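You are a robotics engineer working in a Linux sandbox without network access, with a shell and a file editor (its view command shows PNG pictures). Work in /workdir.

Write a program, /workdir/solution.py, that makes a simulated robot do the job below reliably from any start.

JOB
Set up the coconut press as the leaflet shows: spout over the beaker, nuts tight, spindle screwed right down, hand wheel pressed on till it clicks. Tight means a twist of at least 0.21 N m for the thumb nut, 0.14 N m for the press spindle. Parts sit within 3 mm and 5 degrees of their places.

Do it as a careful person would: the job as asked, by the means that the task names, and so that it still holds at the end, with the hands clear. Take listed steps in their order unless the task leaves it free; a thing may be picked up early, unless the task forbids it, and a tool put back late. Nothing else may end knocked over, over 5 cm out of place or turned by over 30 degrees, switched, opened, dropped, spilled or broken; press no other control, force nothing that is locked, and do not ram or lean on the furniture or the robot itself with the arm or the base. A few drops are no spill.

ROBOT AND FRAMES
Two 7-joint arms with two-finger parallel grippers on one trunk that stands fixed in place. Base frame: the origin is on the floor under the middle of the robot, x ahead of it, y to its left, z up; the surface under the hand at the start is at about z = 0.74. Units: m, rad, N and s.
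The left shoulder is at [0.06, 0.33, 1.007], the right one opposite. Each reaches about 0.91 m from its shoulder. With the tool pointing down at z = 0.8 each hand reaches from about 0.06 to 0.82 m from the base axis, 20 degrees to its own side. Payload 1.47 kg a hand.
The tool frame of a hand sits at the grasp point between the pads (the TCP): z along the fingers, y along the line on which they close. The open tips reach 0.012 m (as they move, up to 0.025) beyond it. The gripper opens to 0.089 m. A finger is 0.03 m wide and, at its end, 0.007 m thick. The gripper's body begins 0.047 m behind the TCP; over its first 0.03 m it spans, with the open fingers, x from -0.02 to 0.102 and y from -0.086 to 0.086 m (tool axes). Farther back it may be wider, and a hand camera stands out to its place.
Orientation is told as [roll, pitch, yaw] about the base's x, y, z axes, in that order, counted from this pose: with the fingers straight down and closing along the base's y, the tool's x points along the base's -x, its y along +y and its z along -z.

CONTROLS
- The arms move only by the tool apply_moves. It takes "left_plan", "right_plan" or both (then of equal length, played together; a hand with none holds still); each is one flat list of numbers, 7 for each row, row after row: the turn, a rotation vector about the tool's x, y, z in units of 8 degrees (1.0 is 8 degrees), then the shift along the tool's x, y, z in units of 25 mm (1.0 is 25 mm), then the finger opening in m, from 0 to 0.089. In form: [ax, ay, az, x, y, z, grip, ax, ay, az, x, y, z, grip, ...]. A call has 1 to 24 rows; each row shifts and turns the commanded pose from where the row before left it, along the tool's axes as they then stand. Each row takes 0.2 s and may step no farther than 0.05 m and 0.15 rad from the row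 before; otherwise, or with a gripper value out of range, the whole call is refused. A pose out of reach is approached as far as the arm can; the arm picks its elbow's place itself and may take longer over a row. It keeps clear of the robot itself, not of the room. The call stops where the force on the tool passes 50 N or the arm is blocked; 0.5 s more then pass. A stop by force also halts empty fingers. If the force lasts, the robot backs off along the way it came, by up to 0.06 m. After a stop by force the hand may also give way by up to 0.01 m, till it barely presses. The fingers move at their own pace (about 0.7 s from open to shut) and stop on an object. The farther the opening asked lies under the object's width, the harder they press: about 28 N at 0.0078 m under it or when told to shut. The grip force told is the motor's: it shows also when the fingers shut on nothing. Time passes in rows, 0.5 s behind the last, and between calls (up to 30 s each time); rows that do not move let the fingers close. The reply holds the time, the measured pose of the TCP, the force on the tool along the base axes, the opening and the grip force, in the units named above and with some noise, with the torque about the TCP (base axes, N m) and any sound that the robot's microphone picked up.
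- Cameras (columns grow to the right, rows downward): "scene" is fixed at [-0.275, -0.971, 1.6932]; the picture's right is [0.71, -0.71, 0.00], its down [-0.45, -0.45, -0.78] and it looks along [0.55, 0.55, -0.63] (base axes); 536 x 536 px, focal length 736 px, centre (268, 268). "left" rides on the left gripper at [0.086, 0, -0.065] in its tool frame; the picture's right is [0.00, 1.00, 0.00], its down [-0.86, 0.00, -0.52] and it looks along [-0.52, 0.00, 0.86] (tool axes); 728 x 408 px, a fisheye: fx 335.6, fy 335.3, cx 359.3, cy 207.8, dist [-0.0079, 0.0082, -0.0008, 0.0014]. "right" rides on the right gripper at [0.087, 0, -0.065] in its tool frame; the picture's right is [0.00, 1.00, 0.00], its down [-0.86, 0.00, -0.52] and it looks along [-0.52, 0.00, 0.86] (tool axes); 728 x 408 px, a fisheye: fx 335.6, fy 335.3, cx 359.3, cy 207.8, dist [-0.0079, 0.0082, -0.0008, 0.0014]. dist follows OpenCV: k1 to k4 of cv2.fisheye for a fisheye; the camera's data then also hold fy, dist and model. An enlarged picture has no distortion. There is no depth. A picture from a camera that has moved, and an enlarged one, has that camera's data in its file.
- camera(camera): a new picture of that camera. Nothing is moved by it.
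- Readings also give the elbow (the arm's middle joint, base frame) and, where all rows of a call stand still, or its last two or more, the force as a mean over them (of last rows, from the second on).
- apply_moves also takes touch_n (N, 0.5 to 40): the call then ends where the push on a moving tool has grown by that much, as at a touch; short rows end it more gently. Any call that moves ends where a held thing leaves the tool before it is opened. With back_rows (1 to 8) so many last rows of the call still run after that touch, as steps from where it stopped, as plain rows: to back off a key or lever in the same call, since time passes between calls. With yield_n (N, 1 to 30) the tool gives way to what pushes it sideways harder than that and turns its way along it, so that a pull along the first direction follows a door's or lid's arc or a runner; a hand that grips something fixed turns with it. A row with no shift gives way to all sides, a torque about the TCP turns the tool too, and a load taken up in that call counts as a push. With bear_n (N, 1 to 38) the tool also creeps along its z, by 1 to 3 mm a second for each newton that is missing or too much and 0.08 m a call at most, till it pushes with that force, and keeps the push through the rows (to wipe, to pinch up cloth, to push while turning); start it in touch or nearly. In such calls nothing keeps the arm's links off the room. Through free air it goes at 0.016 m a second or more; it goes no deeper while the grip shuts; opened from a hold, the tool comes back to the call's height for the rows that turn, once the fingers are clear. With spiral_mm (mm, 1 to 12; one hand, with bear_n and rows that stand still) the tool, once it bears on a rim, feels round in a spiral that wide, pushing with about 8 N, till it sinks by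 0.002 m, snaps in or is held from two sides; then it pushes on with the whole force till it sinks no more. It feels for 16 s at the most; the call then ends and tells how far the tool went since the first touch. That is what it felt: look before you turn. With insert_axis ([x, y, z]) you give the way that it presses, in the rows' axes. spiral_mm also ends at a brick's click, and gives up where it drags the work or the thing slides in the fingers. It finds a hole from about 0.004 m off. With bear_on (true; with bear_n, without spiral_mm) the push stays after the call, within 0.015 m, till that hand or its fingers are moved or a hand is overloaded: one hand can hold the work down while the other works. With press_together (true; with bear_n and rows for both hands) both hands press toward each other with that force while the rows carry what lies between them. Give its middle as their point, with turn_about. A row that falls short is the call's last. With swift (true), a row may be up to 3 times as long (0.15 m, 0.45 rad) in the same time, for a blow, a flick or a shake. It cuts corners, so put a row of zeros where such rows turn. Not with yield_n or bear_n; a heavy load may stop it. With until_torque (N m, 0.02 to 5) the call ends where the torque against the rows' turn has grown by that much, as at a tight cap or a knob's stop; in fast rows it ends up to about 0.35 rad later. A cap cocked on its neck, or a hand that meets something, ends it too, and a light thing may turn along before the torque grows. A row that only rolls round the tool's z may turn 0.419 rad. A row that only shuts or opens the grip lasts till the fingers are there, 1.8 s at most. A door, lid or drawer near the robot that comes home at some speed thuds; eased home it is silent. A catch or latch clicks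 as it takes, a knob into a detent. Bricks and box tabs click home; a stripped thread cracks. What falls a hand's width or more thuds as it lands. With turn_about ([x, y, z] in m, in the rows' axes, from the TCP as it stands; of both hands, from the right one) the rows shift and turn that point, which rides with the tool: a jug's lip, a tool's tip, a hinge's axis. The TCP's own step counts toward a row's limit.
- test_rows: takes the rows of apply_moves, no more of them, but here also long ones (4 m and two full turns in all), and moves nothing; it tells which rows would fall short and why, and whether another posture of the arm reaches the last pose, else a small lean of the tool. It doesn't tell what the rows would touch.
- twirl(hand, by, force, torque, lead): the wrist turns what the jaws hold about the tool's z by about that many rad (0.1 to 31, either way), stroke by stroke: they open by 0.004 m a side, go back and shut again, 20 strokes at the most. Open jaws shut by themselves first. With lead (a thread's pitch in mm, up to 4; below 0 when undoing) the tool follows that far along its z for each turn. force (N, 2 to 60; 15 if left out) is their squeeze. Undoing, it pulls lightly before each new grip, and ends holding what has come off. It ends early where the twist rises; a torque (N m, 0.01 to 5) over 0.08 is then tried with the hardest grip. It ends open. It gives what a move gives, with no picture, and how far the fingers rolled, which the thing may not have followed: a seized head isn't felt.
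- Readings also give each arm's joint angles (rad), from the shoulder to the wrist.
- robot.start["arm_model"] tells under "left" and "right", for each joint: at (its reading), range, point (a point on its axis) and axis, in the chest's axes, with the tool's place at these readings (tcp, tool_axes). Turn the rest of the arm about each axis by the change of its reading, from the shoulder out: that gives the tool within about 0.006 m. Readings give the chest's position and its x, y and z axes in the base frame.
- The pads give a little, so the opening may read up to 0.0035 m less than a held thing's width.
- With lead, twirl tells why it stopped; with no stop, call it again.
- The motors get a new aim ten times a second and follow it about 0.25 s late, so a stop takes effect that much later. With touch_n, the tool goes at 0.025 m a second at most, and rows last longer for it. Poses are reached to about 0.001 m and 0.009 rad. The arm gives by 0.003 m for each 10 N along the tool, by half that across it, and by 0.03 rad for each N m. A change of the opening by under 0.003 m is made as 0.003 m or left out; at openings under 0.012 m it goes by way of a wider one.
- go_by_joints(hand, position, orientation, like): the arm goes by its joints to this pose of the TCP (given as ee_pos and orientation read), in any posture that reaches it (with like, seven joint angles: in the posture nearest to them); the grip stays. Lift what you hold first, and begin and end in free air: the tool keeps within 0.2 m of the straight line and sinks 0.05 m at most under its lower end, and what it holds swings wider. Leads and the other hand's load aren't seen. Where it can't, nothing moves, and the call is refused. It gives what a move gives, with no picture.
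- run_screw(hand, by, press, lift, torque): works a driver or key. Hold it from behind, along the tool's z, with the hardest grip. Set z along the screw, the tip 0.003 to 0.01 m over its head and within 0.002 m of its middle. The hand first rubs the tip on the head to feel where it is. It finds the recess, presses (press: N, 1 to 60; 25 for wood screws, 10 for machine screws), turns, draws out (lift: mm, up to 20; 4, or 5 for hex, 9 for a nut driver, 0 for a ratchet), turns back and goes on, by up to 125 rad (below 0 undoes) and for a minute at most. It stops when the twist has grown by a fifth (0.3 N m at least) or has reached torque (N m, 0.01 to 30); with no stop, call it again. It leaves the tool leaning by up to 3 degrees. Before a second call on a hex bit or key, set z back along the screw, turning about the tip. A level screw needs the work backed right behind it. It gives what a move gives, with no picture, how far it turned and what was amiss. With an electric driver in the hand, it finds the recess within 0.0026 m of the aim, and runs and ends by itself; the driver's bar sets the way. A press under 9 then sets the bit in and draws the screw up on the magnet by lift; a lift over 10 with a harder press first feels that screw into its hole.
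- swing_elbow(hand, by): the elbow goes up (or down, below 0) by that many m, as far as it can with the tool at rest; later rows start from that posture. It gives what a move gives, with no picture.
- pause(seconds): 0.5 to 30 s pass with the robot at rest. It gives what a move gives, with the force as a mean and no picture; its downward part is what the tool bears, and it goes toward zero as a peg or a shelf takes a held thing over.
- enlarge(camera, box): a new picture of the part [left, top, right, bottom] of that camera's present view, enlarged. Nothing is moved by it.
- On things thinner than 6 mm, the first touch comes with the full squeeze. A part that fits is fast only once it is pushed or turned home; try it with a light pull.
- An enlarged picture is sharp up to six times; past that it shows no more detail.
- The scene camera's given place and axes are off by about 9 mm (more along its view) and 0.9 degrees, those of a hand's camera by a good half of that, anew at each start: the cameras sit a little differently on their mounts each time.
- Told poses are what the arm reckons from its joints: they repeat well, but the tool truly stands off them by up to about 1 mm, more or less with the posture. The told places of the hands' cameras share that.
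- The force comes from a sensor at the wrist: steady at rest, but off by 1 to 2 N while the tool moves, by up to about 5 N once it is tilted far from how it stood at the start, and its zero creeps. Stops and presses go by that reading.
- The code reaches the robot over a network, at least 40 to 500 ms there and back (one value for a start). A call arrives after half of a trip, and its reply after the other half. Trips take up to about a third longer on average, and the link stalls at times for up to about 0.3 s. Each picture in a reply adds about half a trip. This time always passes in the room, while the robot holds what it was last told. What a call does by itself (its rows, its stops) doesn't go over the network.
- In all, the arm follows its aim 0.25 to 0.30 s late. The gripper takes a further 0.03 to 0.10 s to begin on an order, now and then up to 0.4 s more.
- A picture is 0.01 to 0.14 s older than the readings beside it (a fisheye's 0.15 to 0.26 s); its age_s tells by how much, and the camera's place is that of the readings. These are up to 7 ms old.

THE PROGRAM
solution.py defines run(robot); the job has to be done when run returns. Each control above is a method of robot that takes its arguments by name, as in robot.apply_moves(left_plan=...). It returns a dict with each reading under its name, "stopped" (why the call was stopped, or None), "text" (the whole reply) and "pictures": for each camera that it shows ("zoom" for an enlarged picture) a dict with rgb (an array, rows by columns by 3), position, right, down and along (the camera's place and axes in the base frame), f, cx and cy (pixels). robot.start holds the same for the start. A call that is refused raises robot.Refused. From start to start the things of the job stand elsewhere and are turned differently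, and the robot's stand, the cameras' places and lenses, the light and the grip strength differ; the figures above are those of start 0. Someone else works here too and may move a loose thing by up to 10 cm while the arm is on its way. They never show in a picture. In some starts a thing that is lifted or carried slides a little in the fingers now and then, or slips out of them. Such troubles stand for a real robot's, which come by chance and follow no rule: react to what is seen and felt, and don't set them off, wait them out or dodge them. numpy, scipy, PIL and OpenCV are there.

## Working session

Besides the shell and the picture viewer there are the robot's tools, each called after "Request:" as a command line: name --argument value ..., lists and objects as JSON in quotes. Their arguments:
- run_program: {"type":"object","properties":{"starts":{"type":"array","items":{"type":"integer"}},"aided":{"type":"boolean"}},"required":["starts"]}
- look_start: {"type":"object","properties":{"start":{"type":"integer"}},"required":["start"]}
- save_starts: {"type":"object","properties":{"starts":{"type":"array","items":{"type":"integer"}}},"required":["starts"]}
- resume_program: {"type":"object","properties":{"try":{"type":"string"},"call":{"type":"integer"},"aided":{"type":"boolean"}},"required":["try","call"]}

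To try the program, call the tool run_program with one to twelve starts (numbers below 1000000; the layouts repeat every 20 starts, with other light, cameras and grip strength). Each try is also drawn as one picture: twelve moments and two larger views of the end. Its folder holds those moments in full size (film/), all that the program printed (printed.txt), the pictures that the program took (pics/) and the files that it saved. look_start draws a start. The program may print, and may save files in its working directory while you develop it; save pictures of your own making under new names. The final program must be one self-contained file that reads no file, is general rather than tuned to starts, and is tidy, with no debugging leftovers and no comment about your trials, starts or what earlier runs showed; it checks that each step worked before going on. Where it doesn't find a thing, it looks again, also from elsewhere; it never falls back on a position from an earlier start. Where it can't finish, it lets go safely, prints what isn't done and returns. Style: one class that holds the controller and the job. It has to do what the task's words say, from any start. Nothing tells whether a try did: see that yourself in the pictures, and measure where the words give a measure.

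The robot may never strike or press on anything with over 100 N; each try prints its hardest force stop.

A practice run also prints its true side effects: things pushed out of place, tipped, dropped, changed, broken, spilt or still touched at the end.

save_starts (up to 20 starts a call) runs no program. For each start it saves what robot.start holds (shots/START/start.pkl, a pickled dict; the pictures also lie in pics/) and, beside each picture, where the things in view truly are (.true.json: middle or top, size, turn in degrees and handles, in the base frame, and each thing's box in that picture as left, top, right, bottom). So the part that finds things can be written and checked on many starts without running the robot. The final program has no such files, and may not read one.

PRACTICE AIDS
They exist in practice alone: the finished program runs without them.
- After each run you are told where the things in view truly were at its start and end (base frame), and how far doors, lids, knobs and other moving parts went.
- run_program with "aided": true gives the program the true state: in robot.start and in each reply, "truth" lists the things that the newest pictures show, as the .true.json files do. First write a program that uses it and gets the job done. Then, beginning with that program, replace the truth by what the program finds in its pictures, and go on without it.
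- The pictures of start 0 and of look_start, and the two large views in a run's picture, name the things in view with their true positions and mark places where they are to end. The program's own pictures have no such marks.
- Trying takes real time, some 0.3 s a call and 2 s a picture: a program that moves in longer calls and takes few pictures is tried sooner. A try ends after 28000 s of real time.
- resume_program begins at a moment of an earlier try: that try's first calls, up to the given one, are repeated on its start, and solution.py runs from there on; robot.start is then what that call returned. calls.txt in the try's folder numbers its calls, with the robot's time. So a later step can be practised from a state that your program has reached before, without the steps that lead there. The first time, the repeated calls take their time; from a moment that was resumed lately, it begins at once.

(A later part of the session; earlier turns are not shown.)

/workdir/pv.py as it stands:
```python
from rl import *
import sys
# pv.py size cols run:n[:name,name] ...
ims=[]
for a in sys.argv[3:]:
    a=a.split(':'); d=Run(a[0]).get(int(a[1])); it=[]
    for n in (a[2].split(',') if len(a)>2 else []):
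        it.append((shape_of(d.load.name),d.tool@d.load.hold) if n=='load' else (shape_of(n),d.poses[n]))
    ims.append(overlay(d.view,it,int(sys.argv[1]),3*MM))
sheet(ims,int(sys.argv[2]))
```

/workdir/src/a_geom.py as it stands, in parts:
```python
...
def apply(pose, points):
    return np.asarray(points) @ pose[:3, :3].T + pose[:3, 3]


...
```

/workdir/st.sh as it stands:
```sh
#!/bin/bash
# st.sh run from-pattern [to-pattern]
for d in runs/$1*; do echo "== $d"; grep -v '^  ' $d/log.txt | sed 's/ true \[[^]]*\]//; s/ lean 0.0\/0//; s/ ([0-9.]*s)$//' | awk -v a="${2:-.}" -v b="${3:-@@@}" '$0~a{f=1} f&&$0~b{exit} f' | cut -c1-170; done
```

Request:
run_program --starts '[200,201,202,203,204,205,206,207,208,209]'

```text
start 200: the program ran to its end; ended at 1897 s after 946 calls; force stops 0; side effects: none; picture: runs/039_start200/film.png
truly, at the start (base frame, m): coconut press base middle [0.378, -0.11, 0.838], turned -42.0 degrees; milk beaker middle [0.292, 0.132, 0.76], turned -101.0 degrees; spout pan middle [0.455, 0.108, 0.753], turned -96.0 degrees; press basket middle [0.547, 0.294, 0.771], turned 39.0 degrees; grated coconut cake middle [0.376, 0.289, 0.768], turned -73.0 degrees; pressing plate middle [0.295, -0.317, 0.759], turned 149.0 degrees; cross bar middle [0.574, -0.465, 0.75], turned 68.0 degrees; thumb nut middle [0.313, -0.442, 0.748], turned 169.0 degrees; thumb nut middle [0.406, -0.4, 0.748], turned 8.0 degrees; press spindle middle [0.421, -0.33, 0.756], turned -33.0 degrees; hand wheel middle [0.457, -0.57, 0.756], turned 25.0 degrees; spindle holder middle [0.431, -0.303, 0.755], turned -100.0 degrees; leaflet middle [0.727, -0.06, 0.873], turned -86.0 degrees
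truly, at the end (base frame, m): coconut press base middle [0.378, -0.11, 0.838], turned -42.0 degrees; milk beaker middle [0.337, -0.157, 0.775], turned -113.0 degrees; spout pan middle [0.39, -0.098, 0.819], turned -42.0 degrees; press basket middle [0.401, -0.087, 0.841], turned 56.0 degrees; pressing plate middle [0.402, -0.087, 0.877], turned -118.0 degrees; cross bar middle [0.401, -0.086, 0.912], turned 138.0 degrees; thumb nut middle [0.46, -0.142, 0.926], turned -156.0 degrees; thumb nut middle [0.339, -0.032, 0.926], turned 57.0 degrees; press spindle middle [0.401, -0.086, 0.933], turned 124.0 degrees; hand wheel middle [0.401, -0.086, 0.973], turned 87.0 degrees; spindle holder middle [0.431, -0.303, 0.755], turned -100.0 degrees; coconut dish middle [0.376, 0.289, 0.745], turned -73.0 degrees
Trouble with the bar: the fingers didn't get around the bar.
Trouble with the spindle: the spindle is tight but not down.
Trouble with the spindle: the spindle lies where no hand can take it.
Trouble with the spindle: the spindle lies where no hand can take it.
Trouble with the spindle: the spindle lies where no hand can take it.
Trouble with the spindle: the spindle lies where no hand can take it.
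The press is set up.

start 201: the program ran to its end; ended at 1005 s after 536 calls; force stops 0; side effects: none; picture: runs/039_start201/film.png
truly, at the start (base frame, m): coconut press base middle [0.497, 0.034, 0.838], turned -84.0 degrees; milk beaker middle [0.295, 0.129, 0.76], turned 32.0 degrees; spout pan middle [0.477, 0.237, 0.753], turned -70.0 degrees; press basket middle [0.525, 0.417, 0.771], turned -145.0 degrees; grated coconut cake middle [0.326, 0.392, 0.768], turned -93.0 degrees; pressing plate middle [0.302, -0.145, 0.759], turned 150.0 degrees; cross bar middle [0.548, -0.291, 0.75], turned 60.0 degrees; thumb nut middle [0.332, -0.252, 0.748], turned -173.0 degrees; thumb nut middle [0.307, -0.437, 0.748], turned 38.0 degrees; press spindle middle [0.33, -0.021, 0.752], turned -116.0 degrees; hand wheel middle [0.394, -0.33, 0.756], turned -144.0 degrees; spindle holder middle [0.425, -0.21, 0.755], turned -90.0 degrees; coconut dish middle [0.326, 0.392, 0.745], turned -93.0 degrees; leaflet middle [0.736, -0.035, 0.873], turned -91.0 degrees
truly, at the end (base frame, m): coconut press base middle [0.497, 0.034, 0.838], turned -84.0 degrees; milk beaker middle [0.435, 0.027, 0.775], turned -21.0 degrees; spout pan middle [0.514, 0.035, 0.819], turned -84.0 degrees; press basket middle [0.53, 0.037, 0.841], turned -154.0 degrees; grated coconut cake middle [0.53, 0.038, 0.834], turned -143.0 degrees; pressing plate middle [0.53, 0.037, 0.877], turned 171.0 degrees; cross bar middle [0.528, 0.037, 0.912], turned 96.0 degrees; thumb nut middle [0.52, 0.118, 0.926], turned 120.0 degrees; thumb nut middle [0.537, -0.045, 0.926], turned 134.0 degrees; press spindle middle [0.528, 0.037, 0.933], turned -142.0 degrees; hand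 wheel middle [0.528, 0.037, 0.973], turned -109.0 degrees; coconut dish middle [0.326, 0.393, 0.745], turned -93.0 degrees
The press is set up.

start 202: the program ran to its end; ended at 1349 s after 698 calls; force stops 0; side effects: none; picture: runs/039_start202/film.png
truly, at the start (base frame, m): coconut press base middle [0.401, 0.006, 0.838], turned 104.0 degrees; milk beaker middle [0.331, 0.232, 0.76], turned -166.0 degrees; spout pan middle [0.505, 0.271, 0.753], turned -18.0 degrees; press basket middle [0.485, 0.445, 0.771], turned -172.0 degrees; grated coconut cake middle [0.339, 0.358, 0.768], turned -83.0 degrees; pressing plate middle [0.34, -0.312, 0.759], turned -170.0 degrees; cross bar middle [0.567, -0.134, 0.75], turned 93.0 degrees; thumb nut middle [0.248, -0.192, 0.748], turned -66.0 degrees; thumb nut middle [0.303, -0.446, 0.748], turned 24.0 degrees; press spindle middle [0.482, -0.205, 0.752], turned -76.0 degrees; hand wheel middle [0.454, -0.4, 0.756], turned -32.0 degrees; spindle holder middle [0.425, -0.21, 0.755], turned -90.0 degrees; coconut dish middle [0.339, 0.358, 0.745], turned -83.0 degrees; leaflet middle [0.728, 0.021, 0.873], turned -83.0 degrees
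truly, at the end (base frame, m): coconut press base middle [0.401, 0.006, 0.838], turned 104.0 degrees; milk beaker middle [0.463, 0.021, 0.775], turned -144.0 degrees; spout pan middle [0.385, 0.002, 0.819], turned 103.0 degrees; press basket middle [0.371, -0.001, 0.841], turned 158.0 degrees; grated coconut cake middle [0.371, -0.001, 0.834], turned -111.0 degrees; pressing plate middle [0.371, -0.001, 0.877], turned -108.0 degrees; cross bar middle [0.371, -0.001, 0.912], turned 104.0 degrees; thumb nut middle [0.351, 0.078, 0.926], turned -35.0 degrees; thumb nut middle [0.39, -0.081, 0.926], turned 84.0 degrees; press spindle middle [0.371, -0.001, 0.933], turned 47.0 degrees; hand wheel middle [0.371, -0.001, 0.973], turned 26.0 degrees; coconut dish middle [0.339, 0.357, 0.745], turned -83.0 degrees
Trouble with the beaker: stopped in row 14 (left hand): the held thing left the tool; the commanded pose is now the measured one.
Trouble with the basket: the basket is not where it was.
The press is set up.

start 203: the program ran to its end; ended at 1354 s after 704 calls; force stops 0; side effects: none; picture: runs/039_start203/film.png
truly, at the start (base frame, m): coconut press base middle [0.598, -0.03, 0.838], turned -180.0 degrees; milk beaker middle [0.378, 0.148, 0.76], turned 92.0 degrees; spout pan middle [0.568, 0.196, 0.753], turned 98.0 degrees; press basket middle [0.672, 0.443, 0.771], turned 109.0 degrees; grated coconut cake middle [0.525, 0.357, 0.768], turned -80.0 degrees; pressing plate middle [0.417, 0.015, 0.759], turned -124.0 degrees; cross bar middle [0.75, -0.375, 0.75], turned -147.0 degrees; thumb nut middle [0.463, -0.363, 0.748], turned 110.0 degrees; thumb nut middle [0.524, -0.458, 0.748], turned -48.0 degrees; press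 spindle middle [0.572, -0.182, 0.752], turned 16.0 degrees; hand wheel middle [0.368, -0.182, 0.756], turned -41.0 degrees; coconut dish middle [0.525, 0.357, 0.745], turned -80.0 degrees; spindle holder middle [0.525, -0.26, 0.755], turned -90.0 degrees
truly, at the end (base frame, m): coconut press base middle [0.598, -0.03, 0.838], turned -180.0 degrees; milk beaker middle [0.598, 0.033, 0.775], turned 122.0 degrees; spout pan middle [0.598, -0.047, 0.819], turned -179.0 degrees; press basket middle [0.599, -0.063, 0.841], turned 109.0 degrees; pressing plate middle [0.6, -0.062, 0.877], turned -136.0 degrees; cross bar middle [0.598, -0.062, 0.912], turned -180.0 degrees; thumb nut middle [0.68, -0.061, 0.926], turned -99.0 degrees; thumb nut middle [0.516, -0.062, 0.926], turned -17.0 degrees; press spindle middle [0.598, -0.062, 0.933], turned 82.0 degrees; hand wheel middle [0.368, -0.182, 0.756], turned -41.0 degrees; coconut dish middle [0.525, 0.357, 0.745], turned -80.0 degrees; spindle holder middle [0.525, -0.26, 0.755], turned -90.0 degrees
Trouble with the spindle: the spindle is tight but not down.
Trouble with the spindle: the spindle lies where no hand can take it.
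Trouble with the spindle: the spindle lies where no hand can take it.
Trouble with the spindle: the spindle lies where no hand can take it.
Trouble with the spindle: the spindle lies where no hand can take it.
Trouble with the spindle: the spindle lies where no hand can take it.
Stopped: the spindle could not be fitted. Not done: spindle, wheel.

start 204: the program ran to its end; ended at 1105 s after 628 calls; force stops 0; side effects: none; picture: runs/039_start204/film.png
truly, at the start (base frame, m): coconut press base middle [0.509, -0.066, 0.838], turned 79.0 degrees; milk beaker middle [0.369, 0.141, 0.76], turned -9.0 degrees; spout pan middle [0.558, 0.164, 0.753], turned -110.0 degrees; press basket middle [0.551, 0.345, 0.771], turned 91.0 degrees; grated coconut cake middle [0.367, 0.276, 0.768], turned -100.0 degrees; pressing plate middle [0.335, 0.023, 0.759], turned 7.0 degrees; cross bar middle [0.745, -0.332, 0.75], turned 19.0 degrees; thumb nut middle [0.409, -0.292, 0.748], turned -152.0 degrees; thumb nut middle [0.334, -0.459, 0.748], turned -55.0 degrees; press spindle middle [0.569, -0.345, 0.752], turned -15.0 degrees; hand wheel middle [0.463, -0.476, 0.756], turned 27.0 degrees; spindle holder middle [0.475, -0.26, 0.755], turned -90.0 degrees; coconut dish middle [0.367, 0.276, 0.745], turned -100.0 degrees
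truly, at the end (base frame, m): coconut press base middle [0.509, -0.066, 0.838], turned 79.0 degrees; milk beaker middle [0.571, -0.078, 0.775], turned -84.0 degrees; spout pan middle [0.492, -0.064, 0.819], turned 79.0 degrees; press basket middle [0.478, -0.061, 0.841], turned 66.0 degrees; pressing plate middle [0.478, -0.061, 0.877], turned -5.0 degrees; cross bar middle [0.479, -0.06, 0.912], turned 79.0 degrees; thumb nut middle [0.463, -0.141, 0.926], turned -145.0 degrees; thumb nut middle [0.494, 0.02, 0.926], turned -46.0 degrees; press spindle middle [0.479, -0.06, 0.933], turned -129.0 degrees; hand wheel middle [0.479, -0.06, 0.973], turned 75.0 degrees; coconut dish middle [0.367, 0.276, 0.745], turned -100.0 degrees; spindle holder middle [0.475, -0.26, 0.755], turned -90.0 degrees
The press is set up.

start 205: the program ran to its end; ended at 1564 s after 732 calls; force stops 0; side effects: none; picture: runs/039_start205/film.png
truly, at the start (base frame, m): coconut press base middle [0.55, 0.128, 0.838], turned 56.0 degrees; milk beaker middle [0.364, 0.026, 0.76], turned -134.0 degrees; spout pan middle [0.649, 0.346, 0.753], turned -88.0 degrees; press basket middle [0.677, 0.534, 0.771], turned 118.0 degrees; grated coconut cake middle [0.41, 0.448, 0.768], turned -63.0 degrees; pressing plate middle [0.392, -0.083, 0.759], turned -169.0 degrees; cross bar middle [0.729, -0.223, 0.75], turned -169.0 degrees; thumb nut middle [0.357, -0.186, 0.748], turned 175.0 degrees; thumb nut middle [0.435, -0.336, 0.748], turned -158.0 degrees; press spindle middle [0.595, -0.095, 0.752], turned 100.0 degrees; hand wheel middle [0.555, -0.309, 0.756], turned 38.0 degrees; spindle holder middle [0.525, -0.11, 0.755], turned -90.0 degrees
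truly, at the end (base frame, m): coconut press base middle [0.551, 0.128, 0.838], turned 56.0 degrees; milk beaker middle [0.603, 0.093, 0.775], turned -123.0 degrees; spout pan middle [0.536, 0.137, 0.819], turned 56.0 degrees; press basket middle [0.525, 0.145, 0.841], turned -170.0 degrees; pressing plate middle [0.525, 0.144, 0.877], turned -113.0 degrees; cross bar middle [0.524, 0.145, 0.912], turned -124.0 degrees; thumb nut middle [0.479, 0.077, 0.926], turned -171.0 degrees; thumb nut middle [0.57, 0.214, 0.926], turned 109.0 degrees; press spindle middle [0.524, 0.145, 0.933], turned -55.0 degrees; hand wheel middle [0.524, 0.145, 0.973], turned -41.0 degrees; coconut dish middle [0.41, 0.448, 0.745], turned -63.0 degrees
Trouble with the wheel: the wheel is not where it was.
The press is set up.

start 206: the program ran to its end; ended at 1401 s after 657 calls; force stops 0; side effects: none; picture: runs/039_start206/film.png
truly, at the start (base frame, m): coconut press base middle [0.542, -0.056, 0.838], turned -98.0 degrees; milk beaker middle [0.487, 0.14, 0.76], turned 157.0 degrees; spout pan middle [0.636, 0.142, 0.753], turned 103.0 degrees; press basket middle [0.602, 0.29, 0.771], turned 62.0 degrees; grated coconut cake middle [0.449, 0.288, 0.768], turned -102.0 degrees; pressing plate middle [0.367, -0.134, 0.759], turned -166.0 degrees; cross bar middle [0.664, -0.331, 0.75], turned -86.0 degrees; thumb nut middle [0.436, -0.329, 0.748], turned 152.0 degrees; thumb nut middle [0.403, -0.425, 0.748], turned 113.0 degrees; press spindle middle [0.497, -0.179, 0.752], turned 176.0 degrees; hand wheel middle [0.568, -0.364, 0.756], turned 91.0 degrees; coconut dish middle [0.449, 0.288, 0.745], turned -102.0 degrees; spindle holder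 middle [0.525, -0.26, 0.755], turned -90.0 degrees; leaflet middle [0.841, 0.081, 0.873], turned -90.0 degrees
truly, at the end (base frame, m): coconut press base middle [0.542, -0.056, 0.838], turned -98.0 degrees; milk beaker middle [0.48, -0.048, 0.775], turned 180.0 degrees; spout pan middle [0.559, -0.059, 0.819], turned -98.0 degrees; press basket middle [0.574, -0.062, 0.841], turned -82.0 degrees; pressing plate middle [0.575, -0.062, 0.877], turned -174.0 degrees; cross bar middle [0.573, -0.061, 0.912], turned 82.0 degrees; thumb nut middle [0.584, 0.02, 0.926], turned -94.0 degrees; thumb nut middle [0.561, -0.142, 0.926], turned 135.0 degrees; press spindle middle [0.573, -0.061, 0.933], turned -3.0 degrees; hand wheel middle [0.573, -0.061, 0.973], turned 112.0 degrees; coconut dish middle [0.449, 0.289, 0.745], turned -102.0 degrees; spindle holder middle [0.525, -0.26, 0.755], turned -90.0 degrees
Trouble with the spindle: the spindle doesn't come up with the fingers.
The press is set up.

start 207: the program ran to its end; ended at 1568 s after 718 calls; force stops 0; side effects: none; picture: runs/039_start207/film.png
truly, at the start (base frame, m): coconut press base middle [0.493, 0.111, 0.838], turned 3.0 degrees; milk beaker middle [0.339, 0.258, 0.76], turned 111.0 degrees; spout pan middle [0.484, 0.31, 0.753], turned -70.0 degrees; press basket middle [0.502, 0.535, 0.771], turned -83.0 degrees; grated coconut cake middle [0.303, 0.426, 0.768], turned -86.0 degrees; pressing plate middle [0.284, 0.163, 0.759], turned -4.0 degrees; cross bar middle [0.54, -0.251, 0.75], turned 98.0 degrees; thumb nut middle [0.304, -0.244, 0.748], turned -87.0 degrees; thumb nut middle [0.333, -0.295, 0.748], turned 88.0 degrees; press spindle middle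 [0.319, -0.096, 0.752], turned -31.0 degrees; hand wheel middle [0.441, -0.27, 0.756], turned 127.0 degrees; spindle holder middle [0.425, -0.16, 0.755], turned -90.0 degrees; leaflet middle [0.74, 0.179, 0.873], turned -89.0 degrees; coconut dish middle [0.303, 0.426, 0.745], turned -86.0 degrees
truly, at the end (base frame, m): coconut press base middle [0.493, 0.111, 0.838], turned 3.0 degrees; milk beaker middle [0.496, 0.048, 0.775], turned 24.0 degrees; spout pan middle [0.492, 0.128, 0.819], turned 3.0 degrees; press basket middle [0.491, 0.143, 0.841], turned -171.0 degrees; pressing plate middle [0.492, 0.143, 0.877], turned 0.0 degrees; cross bar middle [0.491, 0.142, 0.912], turned 3.0 degrees; thumb nut middle [0.409, 0.138, 0.926], turned -149.0 degrees; thumb nut middle [0.573, 0.147, 0.926], turned 136.0 degrees; press spindle middle [0.491, 0.142, 0.933], turned -55.0 degrees; hand wheel middle [0.441, -0.27, 0.756], turned 127.0 degrees; coconut dish middle [0.303, 0.426, 0.745], turned -86.0 degrees
Trouble with the spindle: the spindle is tight but not down.
Trouble with the spindle: the spindle lies where no hand can take it.
Trouble with the spindle: the spindle lies where no hand can take it.
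Trouble with the spindle: the spindle lies where no hand can take it.
Trouble with the spindle: the spindle lies where no hand can take it.
Trouble with the spindle: the spindle lies where no hand can take it.
Stopped: the spindle could not be fitted. Not done: spindle, wheel.

start 208: the program ran to its end; ended at 1091 s after 533 calls; force stops 0; side effects: none; picture: runs/039_start208/film.png
truly, at the start (base frame, m): coconut press base middle [0.481, -0.046, 0.838], turned -88.0 degrees; milk beaker middle [0.348, 0.128, 0.76], turned 135.0 degrees; spout pan middle [0.558, 0.181, 0.753], turned -89.0 degrees; press basket middle [0.546, 0.384, 0.771], turned -147.0 degrees; grated coconut cake middle [0.355, 0.322, 0.768], turned -97.0 degrees; pressing plate middle [0.324, -0.251, 0.759], turned -117.0 degrees; cross bar middle [0.564, -0.285, 0.75], turned -97.0 degrees; thumb nut middle [0.341, -0.43, 0.748], turned 44.0 degrees; thumb nut middle [0.292, -0.509, 0.748], turned -68.0 degrees; press spindle middle [0.419, -0.32, 0.752], turned -113.0 degrees; hand wheel middle [0.452, -0.461, 0.756], turned 175.0 degrees; spindle holder middle [0.475, -0.26, 0.755], turned -90.0 degrees; coconut dish middle [0.355, 0.322, 0.745], turned -97.0 degrees; leaflet middle [0.79, -0.024, 0.873], turned -85.0 degrees
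truly, at the end (base frame, m): coconut press base middle [0.481, -0.046, 0.838], turned -88.0 degrees; milk beaker middle [0.419, -0.048, 0.775], turned 77.0 degrees; spout pan middle [0.498, -0.046, 0.819], turned -88.0 degrees; press basket middle [0.512, -0.046, 0.841], turned -160.0 degrees; grated coconut cake middle [0.513, -0.046, 0.834], turned -143.0 degrees; pressing plate middle [0.512, -0.046, 0.877], turned -86.0 degrees; cross bar middle [0.513, -0.045, 0.912], turned -88.0 degrees; thumb nut middle [0.509, 0.037, 0.926], turned 19.0 degrees; thumb nut middle [0.515, -0.127, 0.926], turned -19.0 degrees; press spindle middle [0.513, -0.045, 0.933], turned 141.0 degrees; hand wheel middle [0.513, -0.045, 0.973], turned -137.0 degrees; coconut dish middle [0.355, 0.323, 0.745], turned -97.0 degrees; spindle holder middle [0.475, -0.26, 0.755], turned -90.0 degrees
The press is set up.

start 209: the program ran to its end; ended at 1120 s after 555 calls; force stops 0; side effects: none; picture: runs/039_start209/film.png
truly, at the start (base frame, m): coconut press base middle [0.406, 0.087, 0.838], turned 87.0 degrees; milk beaker middle [0.366, 0.258, 0.76], turned -14.0 degrees; spout pan middle [0.584, 0.323, 0.753], turned -98.0 degrees; press basket middle [0.757, 0.391, 0.771], turned 138.0 degrees; grated coconut cake middle [0.435, 0.491, 0.768], turned -63.0 degrees; pressing plate middle [0.597, 0.084, 0.759], turned 141.0 degrees; cross bar middle [0.582, -0.282, 0.75], turned -81.0 degrees; thumb nut middle [0.465, -0.176, 0.748], turned -109.0 degrees; thumb nut middle [0.369, -0.253, 0.748], turned 151.0 degrees; press spindle middle [0.386, -0.095, 0.752], turned 107.0 degrees; hand wheel middle [0.474, -0.312, 0.756], turned -149.0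 degrees; spindle holder middle [0.525, -0.11, 0.755], turned -90.0 degrees
truly, at the end (base frame, m): coconut press base middle [0.406, 0.087, 0.838], turned 87.0 degrees; milk beaker middle [0.469, 0.084, 0.775], turned -61.0 degrees; spout pan middle [0.389, 0.087, 0.819], turned 87.0 degrees; press basket middle [0.375, 0.088, 0.841], turned 75.0 degrees; pressing plate middle [0.375, 0.088, 0.877], turned 122.0 degrees; cross bar middle [0.374, 0.089, 0.912], turned 87.0 degrees; thumb nut middle [0.379, 0.17, 0.926], turned -103.0 degrees; thumb nut middle [0.37, 0.007, 0.926], turned 166.0 degrees; press spindle middle [0.374, 0.089, 0.933], turned -46.0 degrees; hand wheel middle [0.374, 0.089, 0.973], turned -92.0 degrees; coconut dish middle [0.435, 0.491, 0.745], turned -63.0 degrees
The press is set up.
```

```bash
cd /workdir; for s in 200 203 207; do ./st.sh 039_start$s "> screw spindle" "> place wheel" | grep -v "weak" | head -24; done; grep -H "is_seated spindle" runs/039_start20[1245689]/log.txt runs/036*/log.txt | awk 'NR%2==0' | cut -c1-150
```

```text
== runs/039_start200
#610 t1238/1304 > screw spindle
#610 < plan_strokes spindle right pitch 0 angle 4.7
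#615 < measure spindle 0.67 at [401.4 -86.2 175.3] lean 0.0
#618 < measure spindle 0.59 at [401.7 -86.5 175.3] lean 0.0
#659 < tighten True
#672 < is_seated spindle False off [ -1.5   2.9 -18.8] ['0.55 z156.6 l0.0', '0.53 z156.0 l0.4'] at [401.3 -86.  156.6] lean 0.0
#672 !! screw the spindle is tight but not down
#672 t1366/1430 > free_hand 
#677 t1384/1438 > look_around spindle
#704 < look_around at [400.3 -85.7   0. ] lean 0.0
#704 t1423/1464 > place spindle
#713 < is_seated spindle False off [ -2.1   2.2 -18.8] ['0.56 z156.6 l0.0', '0.55 z155.8 l0.4'] at [400.6 -86.7 156.6] lean 0.0
#713 !! plan the spindle lies where no hand can take it
#713 !! place the spindle lies where no hand can take it
#713 t1442/1482 > free_hand 
#718 t1466/1492 > look_around spindle
#745 < look_around at [400.3 -85.7   0. ] lean 0.0
#745 t1505/1517 > place spindle
#754 < is_seated spindle False off [ -1.7   2.8 -18.8] ['0.56 z156.6 l0.0', '0.55 z156.0 l0.4'] at [401.  -86.1 156.6] lean 0.0
#754 !! plan the spindle lies where no hand can take it
#754 !! place the spindle lies where no hand can take it
#754 t1524/1535 > free_hand 
#759 t1546/1545 > look_around spindle
== runs/039_start203
#438 t846/900 > screw spindle
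#438 < plan_strokes spindle right pitch 0 angle 4.7
#447 < measure spindle 0.66 at [598.7 -61.6 175.4] lean 0.0
#450 < measure spindle 0.52 at [598.4 -61.7 175.4] lean 0.0
#490 < tighten True
#504 < is_seated spindle False off [  1.4   2.9 -18.8] ['0.58 z156.6 l0.0', '0.59 z156.1 l0.4'] at [598.  -61.8 156.6] lean 0.0
#504 !! screw the spindle is tight but not down
#504 t992/1061 > free_hand 
#508 t1002/1067 > look_around spindle
#536 < look_around at [598.3 -60.8   0. ] lean 0.0
#536 t1041/1097 > place spindle
#544 < is_seated spindle False off [  1.9   3.4 -18.8] ['0.55 z156.6 l0.0', '0.54 z156.0 l0.2'] at [598.5 -61.4 156.6] lean 0.0
#544 !! plan the spindle lies where no hand can take it
#544 !! place the spindle lies where no hand can take it
#544 t1057/1117 > free_hand 
#548 t1075/1126 > look_around spindle
#575 < look_around at [598.3 -60.8   0. ] lean 0.0
#575 t1112/1153 > place spindle
#583 < is_seated spindle False off [  1.7   2.8 -18.8] ['0.58 z156.6 l0.0', '0.57 z156.3 l0.3'] at [598.3 -61.9 156.6] lean 0.0
#583 !! plan the spindle lies where no hand can take it
#583 !! place the spindle lies where no hand can take it
#583 t1126/1169 > free_hand 
#587 t1143/1177 > look_around spindle
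== runs/039_start207
#431 t930/931 > screw spindle
#431 < plan_strokes spindle right pitch 0 angle 4.7
#437 < measure spindle 0.64 at [489.1 143.1 174.6] lean 0.0
#440 < measure spindle 0.56 at [489.1 143.3 174.6] lean 0.0
#481 < tighten True
#498 < is_seated spindle False off [  4.4  -2.1 -18.8] ['0.54 z155.9 l0.0', '0.55 z155.6 l0.1'] at [491.6 142.6 155.9] lean 0.0
#498 !! screw the spindle is tight but not down
#498 t1095/1111 > free_hand 
#502 t1108/1118 > look_around spindle
#530 < look_around at [490.8 141.9   0. ] lean 0.0
#530 t1152/1150 > place spindle
#542 < is_seated spindle False off [  3.9  -1.9 -17.3] ['0.52 z157.3 l0.0', '0.55 z156.2 l0.2'] at [491.1 142.9 157.3] lean 0.0
#542 !! plan the spindle lies where no hand can take it
#542 !! place the spindle lies where no hand can take it
#542 t1182/1174 > free_hand 
#546 t1200/1182 > look_around spindle
#573 < look_around at [490.8 141.9   0. ] lean 0.0
#573 t1244/1209 > place spindle
#585 < is_seated spindle False off [  3.8  -1.8 -17.3] ['0.53 z157.3 l0.0', '0.53 z156.2 l0.1'] at [491.1 142.9 157.3] lean 0.0
#585 !! plan the spindle lies where no hand can take it
#585 !! place the spindle lies where no hand can take it
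#585 t1273/1231 > free_hand 
#589 t1292/1240 > look_around spindle
runs/039_start201/log.txt:#495 < is_seated spindle True off [ -1.   -0.8 -20.2] ['0.66 z156.0 l0.0', '0.66 z155.3 l0.6'] at [527.4  36.3 156. ] lean 0
runs/039_start202/log.txt:#656 < is_seated spindle True off [  0.7   0.1 -20.2] ['0.65 z155.9 l0.0', '0.66 z154.6 l0.4'] at [370.5  -1.6 155.9] lean 0
runs/039_start204/log.txt:#589 < is_seated spindle True off [  0.5   1.  -20.2] ['0.52 z156.5 l0.0', '0.50 z154.8 l0.8'] at [478.9 -59.  156.5] lean 0
runs/039_start205/log.txt:#609 < is_seated spindle True off [  0.9  -1.2 -20.2] ['0.65 z155.8 l0.0', '0.66 z154.5 l0.3'] at [525.4 144.5 155.8] lean 0
runs/039_start206/log.txt:#621 < is_seated spindle True off [ -0.3  -0.3 -20.2] ['0.53 z156.0 l0.0', '0.54 z155.1 l0.3'] at [573.3 -60.6 156. ] lean 0
runs/039_start208/log.txt:#493 < is_seated spindle True off [ -0.2   0.5 -20.2] ['0.57 z155.5 l0.0', '0.55 z153.0 l1.4'] at [512.3 -45.  155.5] lean 0
runs/039_start209/log.txt:#517 < is_seated spindle True off [ -0.7  -0.7 -20.2] ['0.55 z156.3 l0.0', '0.54 z154.4 l1.1'] at [373.4  88.1 156.3] lean 0
runs/036_start123/log.txt:#548 < is_seated spindle True off [  0.6   2.4 -20.2] ['0.57 z155.4 l0.0', '0.59 z154.4 l0.8'] err [ 0.2 -0.  -1.1] lean 0.0
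runs/036_start124/log.txt:#513 < is_seated spindle True off [  0.2  -0.4 -20.2] ['0.56 z156.2 l0.0', '0.59 z155.1 l0.9'] err [ 0.1  0.1 -0.3] lean 0.0
runs/036_start125/log.txt:#592 < is_seated spindle True off [ -0.8   0.1 -20.2] ['0.60 z155.7 l0.0', '0.61 z154.9 l0.2'] err [-0.3  0.2 -0.8] lean 0.0
runs/036_start128/log.txt:#495 < is_seated spindle True off [ -0.2   0.6 -20.2] ['0.53 z156.1 l0.0', '0.55 z154.6 l0.4'] err [ 1.3 -0.7 -0.4] lean 0.0
runs/036_start129/log.txt:#649 < is_seated spindle True off [  0.2   1.8 -20.2] ['0.52 z155.3 l0.0', '0.59 z152.8 l0.3'] err [ 0.3  1.3 -1.2] lean 0.0
runs/036_start132/log.txt:#517 < is_seated spindle True off [  0.8   0.6 -20.2] ['0.55 z156.0 l0.0', '0.58 z155.1 l0.6'] err [ 0.3  0.8 -0.5] lean 0.0
runs/036_start134/log.txt:#517 < is_seated spindle True off [  0.8   0.  -20.2] ['0.58 z155.7 l0.0', '0.57 z155.2 l1.0'] err [-0.6  0.3 -0.8] lean 0.0
runs/036_start136/log.txt:#680 < is_seated spindle True off [ -1.2  -0.2 -20.2] ['0.62 z155.8 l0.0', '0.64 z154.7 l0.7'] err [-0.1 -0.  -0.7] lean 0.0
runs/036_start137/log.txt:#587 < is_seated spindle True off [  0.8  -0.8 -20.2] ['0.60 z156.1 l0.0', '0.60 z155.3 l0.6'] err [-0.4 -0.  -0.4] lean 0.0
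runs/036_start157/log.txt:#520 < is_seated spindle True off [  1.7  -0.4 -20.2] ['0.56 z155.5 l0.0', '0.56 z155.2 l0.6'] err [ 0.5  0.2 -1. ] lean 0.0
```

```bash
cd /workdir && for s in 200 203 207 201 205; do ./st.sh 039_start$s "> place bar" "> screw spindle" | grep "== \|measure bar\|is_seated bar\|spindle\|sink" | tail -16| cut -c1-150; done
```

```text
#564 < sink 7.3
#567 < measure_hold spindle 0.41 slid [ 0.9  0.5 -0.6] [-0.1  0.1  0.8] at [403.  -87.9 185.2] lean 0.2
#571 < sink 5.3
#574 < measure_hold spindle 0.44 slid [ 1.8  0.6 -1.1] [-0.1  0.6  1. ] at [402.3 -87.1 184. ] lean 0.9
#576 < sink 7.3
#579 < measure_hold spindle 0.41 slid [ 1.8  0.7 -1.2] [-0.1  0.6  1. ] at [401.7 -88.7 185.3] lean 0.3
#582 < sink 7.5
#585 < measure_hold spindle 0.46 slid [ 1.8  0.4 -0.9] [-0.1  0.7  0.9] at [401.9 -90.7 185.4] lean 0.2
#588 < sink 7.3
#591 < measure_hold spindle 0.41 slid [ 1.8  0.7 -1.1] [-0.1  0.7  0.9] at [403.1 -89.8 185.2] lean 0.3
#594 < sink 7.4
#597 < measure_hold spindle 0.45 slid [ 1.8  0.5 -1.2] [-0.1  0.7  0.9] at [405.4 -89.1 185.3] lean 0.4
#600 < sink 7.5
#603 < measure_hold spindle 0.44 slid [ 1.8  0.3 -1.2] [-0.1  0.7  0.8] at [404.1 -87.7 185.4] lean 0.4
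#606 < sink 0.9
#610 < is_seated spindle True off [-0.3 -0.2  0. ] ['0.41 z175.3 l0.0', '0.46 z176.3 l0.7'] at [402.4 -89.1 175.3] lean 0.0
#209 < measure bar 0.84 at [ 751.1 -375.3    0. ] lean 0.0
#221 < sink 0.3
#225 < is_seated bar True off [-0.1 -0.   0. ] ['0.78 z162.0 l0.0', '0.78 z161.5 l0.4'] at [598.  -62.1 162. ] lean 0.0
#245 < sink 0.3
#334 < sink 0.2
#400 t769/838 > place spindle
#400 t769/838 > find_again spindle
#409 < plan spindle left grasp 0 cost 1.22 take 0 give 75 
#418 < measure spindle 0.42 at [ 606.7 -171.9    5.8] lean 81.0
#421 < measure spindle 0.39 at [ 606.7 -171.8    5.8] lean 81.0
#428 < measure_hold spindle 0.36 slid [-0.1 -0.7 -0.3] [-0.   0.   0.2] at [597.3 -62.2 206. ] lean 0.2
#428 < measure bar 0.83 at [596.5 -63.5 161.1] lean 0.0
#431 < measure_hold spindle 0.40 slid [-0.  -0.1 -0.4] [-0.   0.   0.2] at [597.4 -63.4 192.8] lean 0.1
#431 < measure bar 0.81 at [596.6 -64.7 160.9] lean 0.0
#434 < sink 0.8
#438 < is_seated spindle True off [-0.2 -0.8  0. ] ['0.37 z175.4 l0.0', '0.52 z176.7 l0.4'] at [596.4 -65.5 175.4] lean 0.0
#204 < measure bar 0.89 at [ 540.3 -250.2    0. ] lean 0.0
#216 < sink 0.6
#220 < is_seated bar True off [0.  0.6 0. ] ['0.78 z162.0 l0.0', '0.79 z162.3 l0.4'] at [490.4 142.1 162. ] lean 0.0
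#244 < sink 0.6
#333 < sink 0.3
#394 t847/869 > place spindle
#394 t847/869 > find_again spindle
#404 < plan spindle right grasp 0 cost 1.08 take 0 give 120 
#412 < measure spindle 0.37 at [ 348.8 -115.     5.8] lean 81.0
#415 < measure spindle 0.39 at [ 349.2 -114.9    5.8] lean 81.0
#422 < measure_hold spindle 0.28 slid [0.3 0.9 0.4] [-0.  -0.   0.2] at [489.3 141.6 205.5] lean 0.3
#422 < measure bar 0.77 at [487.1 144.3 160.3] lean 0.0
#425 < measure_hold spindle 0.28 slid [0.3 0.5 0.4] [-0.  -0.   0.1] at [487.  144.6 191.3] lean 0.4
#425 < measure bar 0.77 at [487.2 144.8 160.1] lean 0.0
#427 < sink 1.1
#431 < is_seated spindle True off [-0.6  0.8  0. ] ['0.32 z174.6 l0.0', '0.46 z176.1 l1.8'] at [486.6 145.5 174.6] lean 0.0
#208 < measure bar 0.90 at [ 547.6 -291.1    0. ] lean 0.0
#220 < sink 0.1
#224 < is_seated bar True off [-0.2 -0.1  0. ] ['0.82 z162.0 l0.0', '0.82 z162.1 l0.3'] at [527.9  37.3 162. ] lean 0.0
#245 < sink 0.6
#334 < sink 0.5
#402 t735/791 > place spindle
#402 t735/791 > find_again spindle
#412 < plan spindle left grasp 0 cost 1.45 take 0 give 120 
#421 < measure spindle 0.32 at [314.5 -54.1   5.8] lean 81.0
#424 < measure spindle 0.33 at [314.6 -53.8   5.8] lean 81.0
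#432 < measure_hold spindle 0.24 slid [ 0.1  0.5 -0. ] [ 0.  -0.  -0.1] at [528.1  37.9 205.5] lean 0.2
#432 < measure bar 0.83 at [528.5  37.2 161.4] lean 0.0
#435 < measure_hold spindle 0.28 slid [ 0.2  0.1 -0.1] [ 0.   0.  -0.2] at [528.5  37.1 192.5] lean 0.3
#435 < measure bar 0.82 at [528.4  37.1 161.7] lean 0.0
#437 < sink 0.5
#441 < is_seated spindle True off [-0.6 -0.1  0. ] ['0.42 z176.2 l0.0', '0.43 z176.9 l1.4'] at [527.8  37.1 176.2] lean 0.0
#310 < sink 9.5
#315 < sink 0.0
#408 < sink -0.2
#476 t961/985 > place spindle
#476 t961/985 > find_again spindle
#518 < plan spindle right grasp 0 cost 0.98 take 0 give 60 
#527 < measure spindle 0.37 at [589.6 -59.9   5.8] lean 81.0
#530 < measure spindle 0.39 at [589.5 -59.9   5.8] lean 81.0
#538 < measure_hold spindle 0.27 slid [-0.  -0.1  2.2] [-0. -0.  0.] at [524.1 145.3 205. ] lean 0.1
#538 < measure bar 0.82 at [524.5 145.6 161.8] lean 0.0
#541 < measure_hold spindle 0.26 slid [-0.  -0.   2.6] [-0.  -0.   0.1] at [524.  146.7 193.1] lean 0.1
#541 < measure bar 0.83 at [524.6 145.6 161.5] lean 0.0
#544 < sink 6.9
#547 < measure_hold spindle 0.48 slid [ 2.7 -0.1 -0.4] [-0.   1.8  0.2] at [526.8 141.8 185.2] lean 1.9
#549 < sink -0.1
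#553 < is_seated spindle True off [ 0.4 -0.   0. ] ['0.47 z176.0 l0.0', '0.46 z176.3 l0.5'] at [524.9 145.6 176. ] lean 0.0
```

```bash
cd /workdir && cat > sp1.py <<'EOF'
import glob,re,numpy as np
np.set_printoptions(precision=1,suppress=True)
def vec(s): return np.array([float(x) for x in s.replace(',',' ').split()])
for f in sorted(glob.glob('runs/0[23]*/log.txt')):
    if int(f[5:8])<27: continue
    L=open(f).read().split('\n')
    idx=[i for i,l in enumerate(L) if 'measure_hold spindle' in l]
    if len(idx)<2: continue
    i=idx[1]
    if 'measure bar' not in L[i+1]: continue
    g=lambda l:vec(re.search(r'(?:err|at) \[([^\]]*)\]',l)[1])
    top=[l for l in L[:i] if 'is_seated bar True' in l][-1]
    mv=[l for l in L[:i] if ' apply ' in l][-1]; o=vec(re.search(r' o \[([^\]]*)\]',mv)[1])
    from scipy.spatial.transform import Rotation as R
    z=R.from_euler('xyz',o).apply([0,0,-1]); d=z[:2]/np.linalg.norm(z[:2]); M=np.array([[d[0],d[1],0],[-d[1],d[0],0],[0,0,1]])
    s=[]
    for l in L[i:]:
        if '< sink' in l: s.append(l.split()[3])
        if 'is_seated' in l or '!!' in l: break
    F=[l for l in L[i:[k for k in range(i,len(L)) if '< sink' in L[k] or '!!' in L[k]][0]] if ' apply ' in l][-1]
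    F=vec(re.search(r' F \[([^\]]*)\]',F)[1])-vec(re.search(r' F \[([^\]]*)\]',mv)[1])
    print(f[5:-8],mv.split()[3],'lean',round(np.degrees(np.arccos(-z[2]))),'obl-top',M@(g(L[i+1])-g(top)),'top err',M@g(top) if 'err' in top else '','slid',vec(re.search(r'slid \[([^\]]*)\]',L[i])[1]),'F',M@F,' '.join(s))
EOF
python3 sp1.py
```

```text
027_start28 r lean 50 obl-top [ 0.5 -0.2 -0.4] top err [0.1 0.5 0.5] slid [ 1.9 -0.1  0.9] F [-0.2  0.1  1.7] 0.0
028_start0 r lean 50 obl-top [ 0.1 -0.  -0.5] top err [ 0.1 -0.3  0.5] slid [ 1.3  0.2 -0.1] F [0.1 0.3 1.5] 0.2
028_start11 r lean 50 obl-top [ 0.4 -0.5 -0.9] top err [-0.1  0.4  0.5] slid [-1.3 -0.4  2.1] F [-3.4 -1.3  0.4] 0.2
028_start16 r lean 55 obl-top [ 0.5  0.4 -0.1] top err [0.2 0.2 0.5] slid [-0.9 -0.5  0.6] F [-0.5  0.2  1.6] 0.3
028_start3 l lean 51 obl-top [ 2.4 -0.3 -1.3] top err [-0.9 -0.3  0.5] slid [0.2 0.3 0.4] F [-3.7 -4.   1.3] -0.1
028_start5 r lean 56 obl-top [ 0.9 -0.3  0. ] top err [-0.8 -1.1  0.5] slid [ 1.  -0.4 -0.1] F [-0.1  0.1  1.1] 0.1
028_start9 r lean 55 obl-top [ 1.1  1.7 -0.1] top err [-1.6 -1.   0.5] slid [0.3 0.3 0.2] F [-0.1 -0.   1.6] 0.2
029_start12 r lean 55 obl-top [-0.1 -0.3  0. ] top err [ 0.7 -0.2  0.5] slid [-0.1 -0.4 -0. ] F [0.1 0.  1.3] 0.0
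029_start18 r lean 55 obl-top [ 1.6  0.4 -0.3] top err [ 0.8 -0.5  0.5] slid [-0.3  0.1  0.6] F [-0.5 -0.4  3.7] 0.8
029_start19 r lean 55 obl-top [ 0.2 -0.7  0.4] top err [0.4 0.6 0.5] slid [-1.1 -0.8  0.9] F [ 0.1 -0.2  0.7] 0.4
029_start4 r lean 55 obl-top [-0.6 -0.5  0.6] top err [1.  0.  0.5] slid [ 0.3 -0.3  1.2] F [ 0.1 -0.1  1.4] 0.2
029_start7 r lean 55 obl-top [ 0.5  0.3 -0.5] top err [-0.9  0.1  0.5] slid [-0.1  0.2  0.8] F [ 1.9 -2.9 -0.5] 0.3
031_start12 l lean 55 obl-top [ 1.4  0.2 -0.3] top err [-0.6 -0.4  0.5] slid [-0.1 -0.1  1.1] F [0.9 1.1 1. ] 0.4
031_start14 r lean 55 obl-top [ 0.6 -0.1 -0.9] top err [0.  0.  0.5] slid [ 0.6 -0.3  0.4] F [0.1 0.3 1.8] 0.1
031_start18 l lean 48 obl-top [ 0.4 -2.4 -0.4] top err [0.6 0.8 0.5] slid [ 0.5 -1.   8.7] F [ 0.1 -0.2  1.3] -0.3
031_start22 l lean 55 obl-top [ 1.2 -0.4 -0.4] top err [-0.8  0.2  0.5] slid [-0.5 -0.7  0.4] F [-0.2 -0.4  1.7] 0.4
031_start23 l lean 55 obl-top [ 2.   0.4 -0.9] top err [-0.1 -0.4  0.5] slid [-0.2  0.2 -0.6] F [-0.5 -0.   1.1] 0.8
031_start25 r lean 55 obl-top [ 0.8 -0.5 -0.1] top err [-0.5  0.3  0.5] slid [ 0.5 -0.2  0.6] F [ 1.  -2.9 -0.6] 0.2
031_start29 r lean 55 obl-top [0.4 0.9 0.1] top err [-0.7 -0.3  0.5] slid [ 0.3  0.2 -0.2] F [ 1.8 -2.  -0.8] 0.2
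031_start34 r lean 55 obl-top [1.3 0.1 0.2] top err [0.8 0.6 0.5] slid [ 0.3  0.6 -0. ] F [-0.2  0.2  1.4] 0.6
031_start4 r lean 55 obl-top [-1.3  1.3 -0.1] top err [ 1.1 -0.9  0.5] slid [-0.4  0.3 -0.9] F [-0.1  0.2  1.3] 0.1
031_start6 r lean 55 obl-top [ 0.3  0.4 -0.5] top err [-0.3 -0.1  0.5] slid [1.  0.3 1.2] F [0.5 0.  2. ] 0.4
032_start40 r lean 55 obl-top [ 1.2  0.2 -0.9] top err [0.  0.2 0.5] slid [0.3 0.3 0.2] F [-0.5  0.3  0.8] 0.6
032_start45 r lean 55 obl-top [2.3 2.1 0.8] top err [-0.3 -0.9  0.5] slid [0.8 0.2 0.2] F [0.1 0.3 3.3] -0.1
032_start53 l lean 55 obl-top [-0.5 -1.8 -0.7] top err [0.8 0.1 0.5] slid [ 0.4 -0.7  0.7] F [ 1.4  2.7 -0.5] 0.5
033_start100 r lean 55 obl-top [ 0.5  1.8 -1.2] top err [ 0.6 -0.9  0.5] slid [-0.2  0.1  0.6] F [-0.7 -0.2  1.8] 0.3
033_start101 l lean 55 obl-top [-0.2 -1.7  0.1] top err [ 0.2 -0.2  0.5] slid [-0.3  0.   0.4] F [0.  0.2 1.7] 0.2
033_start102 l lean 55 obl-top [ 1.5 -1.2 -0.6] top err [-0.2  0.6  0.5] slid [0.4 0.  0.2] F [-0.6 -0.   1.3] 0.3
033_start107 r lean 55 obl-top [ 0.8 -0.1 -1.2] top err [-0.3  0.9  0.5] slid [-0.2 -0.1 -0.6] F [-0.  -0.2  1. ] 0.3
033_start109 r lean 55 obl-top [-0.3 -0.2 -0.3] top err [0.3 0.1 0.5] slid [-0.2  0.  -0.1] F [ 0.3 -0.7 -0.9] -0.1
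033_start110 r lean 55 obl-top [ 0.8  0.6 -0.1] top err [ 1.1 -0.1  0.5] slid [-0.8  0.3  0.4] F [ 0.1 -0.  -0.5] 0.2
033_start111 r lean 55 obl-top [-0.1  1.2 -0.1] top err [ 0.4 -0.2  0.5] slid [-0.1 -0.4 -0.3] F [-0.2 -0.5  0.8] 0.2
033_start113 r lean 55 obl-top [ 1.5 -0.2 -0.7] top err [-0.1 -0.8  0.5] slid [-0.1 -0.1  1.2] F [-0.1  0.4  1.4] 0.2
033_start115 r lean 55 obl-top [ 0.1 -1.3 -0.2] top err [ 0.3 -0.1  0.5] slid [ 1.  -0.7  0.5] F [0.4 0.3 0.8] -0.0
033_start119 r lean 55 obl-top [ 3.1  0.3 -0.3] top err [-0.1  0.6  0.5] slid [-0.1  0.5 -0.2] F [-0.6 -0.2  1.6] 0.8
036_start123 l lean 55 obl-top [ 1.9 -0.  -0.9] top err [0.6 0.2 0.5] slid [-0.7 -0.1  0.3] F [-0.2 -0.1  1.2] 1.0
036_start124 r lean 55 obl-top [ 0.2 -0.  -0.1] top err [ 0.2 -0.2  0.5] slid [ 0.4 -0.4 -0.2] F [ 0.3 -0.4  1.1] 0.1
036_start125 r lean 55 obl-top [-0.7 -1.2 -0.6] top err [0.6 0.7 0.5] slid [ 0.1 -0.   1.3] F [ 0.5 -0.5 -0.8] -0.0
036_start128 r lean 55 obl-top [ 1.  -0.2 -0.2] top err [1.  0.2 0.5] slid [ 0.5 -0.2  0. ] F [-0.5 -0.2  1.1] 0.1
036_start129 r lean 55 obl-top [-0.6  1.1 -1. ] top err [ 0.2 -0.8  0.5] slid [0.1 0.8 0.3] F [-0.5 -0.4  1.6] 0.1
036_start132 r lean 55 obl-top [ 0.5  0.2 -0.3] top err [-0.1  0.1  0.5] slid [0.1 0.1 0.2] F [ 0.2 -0.5  1.6] 0.5
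036_start134 r lean 55 obl-top [ 0.9  0.1 -0.6] top err [0.1 1.  0.5] slid [ 0.2  0.6 -0.9] F [0.3 0.3 1.5] 1.0
036_start136 r lean 55 obl-top [-1.  -0.9 -0.5] top err [ 1.1 -0.2  0.5] slid [ 0.3 -0.6  0.2] F [ 0.4 -0.   1.9] 0.5
036_start137 r lean 55 obl-top [ 1.   0.7 -0.2] top err [0.1 0.  0.5] slid [-0.4 -0.2  0.1] F [ 0.1 -0.3  1.6] 0.5
036_start157 r lean 55 obl-top [ 1.8  0.8 -0.8] top err [-0.8  0.   0.5] slid [0.1 0.7 1.2] F [ 0.1 -0.2  1.8] 0.5
038_start109 r lean 55 obl-top [-0.8 -1.2  0. ] top err [1.3 0.5 0.5] slid [ 0.7 -0.2  0.2] F [0.3 0.2 1.4] -0.1
038_start18 r lean 55 obl-top [ 1.  -0.4 -0.5] top err [-1.5 -0.3  0.5] slid [ 0.8 -0.6  0.9] F [-0.   0.4  1.6] 0.3
038_start2 l lean 55 obl-top [ 0.9  0.1 -0.9] top err [-0.7 -1.1  0.5] slid [ 0.6 -0.2  0.7] F [ 0.3 -0.9  1.7] 0.2
039_start200 r lean 55 obl-top [ 2.6  0.9 -1.2] top err  slid [ 0.9  0.4 -0.7] F [-0.2 -0.   1.4] 7.9 7.6 7.5 7.3 5.3 7.3 7.5 7.3 7.4 7.5 0.9
039_start201 l lean 55 obl-top [ 0.3 -0.5 -0.3] top err  slid [ 0.2  0.1 -0.1] F [ 0.6 -0.2  1.4] 0.5
039_start202 l lean 55 obl-top [ 1.1 -0.1 -0.4] top err  slid [ 0.9 -0.2  3. ] F [0.2 0.1 1.7] 5.8 0.8
039_start203 l lean 55 obl-top [ 2.9 -0.7 -1.1] top err  slid [-0.  -0.1 -0.4] F [-2.   0.7 -0.7] 0.8
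039_start204 r lean 47 obl-top [0.  0.9 0.2] top err  slid [-3.1 -0.   5. ] F [-0.6  0.   1.5] -0.4
039_start205 r lean 55 obl-top [ 1.1  0.1 -0.5] top err  slid [-0.  -0.   2.6] F [ 0.4 -0.4  1.6] 6.9 -0.1
039_start206 r lean 55 obl-top [ 0.3  0.2 -0.3] top err  slid [ 1.2  0.2 -0.1] F [-0.2 -0.1  1.3] 0.4
039_start207 r lean 55 obl-top [ 4.   1.3 -1.9] top err  slid [0.3 0.5 0.4] F [-0.7 -0.5  2.1] 1.1
039_start208 r lean 55 obl-top [ 0.9 -0.4 -0.8] top err  slid [-0.  -0.4  0.5] F [0.  0.1 1.6] 0.2
039_start209 r lean 55 obl-top [-0.4 -0.4  0. ] top err  slid [ 0.5 -0.3  0.4] F [ 1.5 -2.5  0.1] 0.3
```

```bash
cd /workdir && python3 pv.py 500 3 039_start207:425:bar,load 039_start203:431:bar,load 039_start201:435:bar,load
```

```text
(no output)
```

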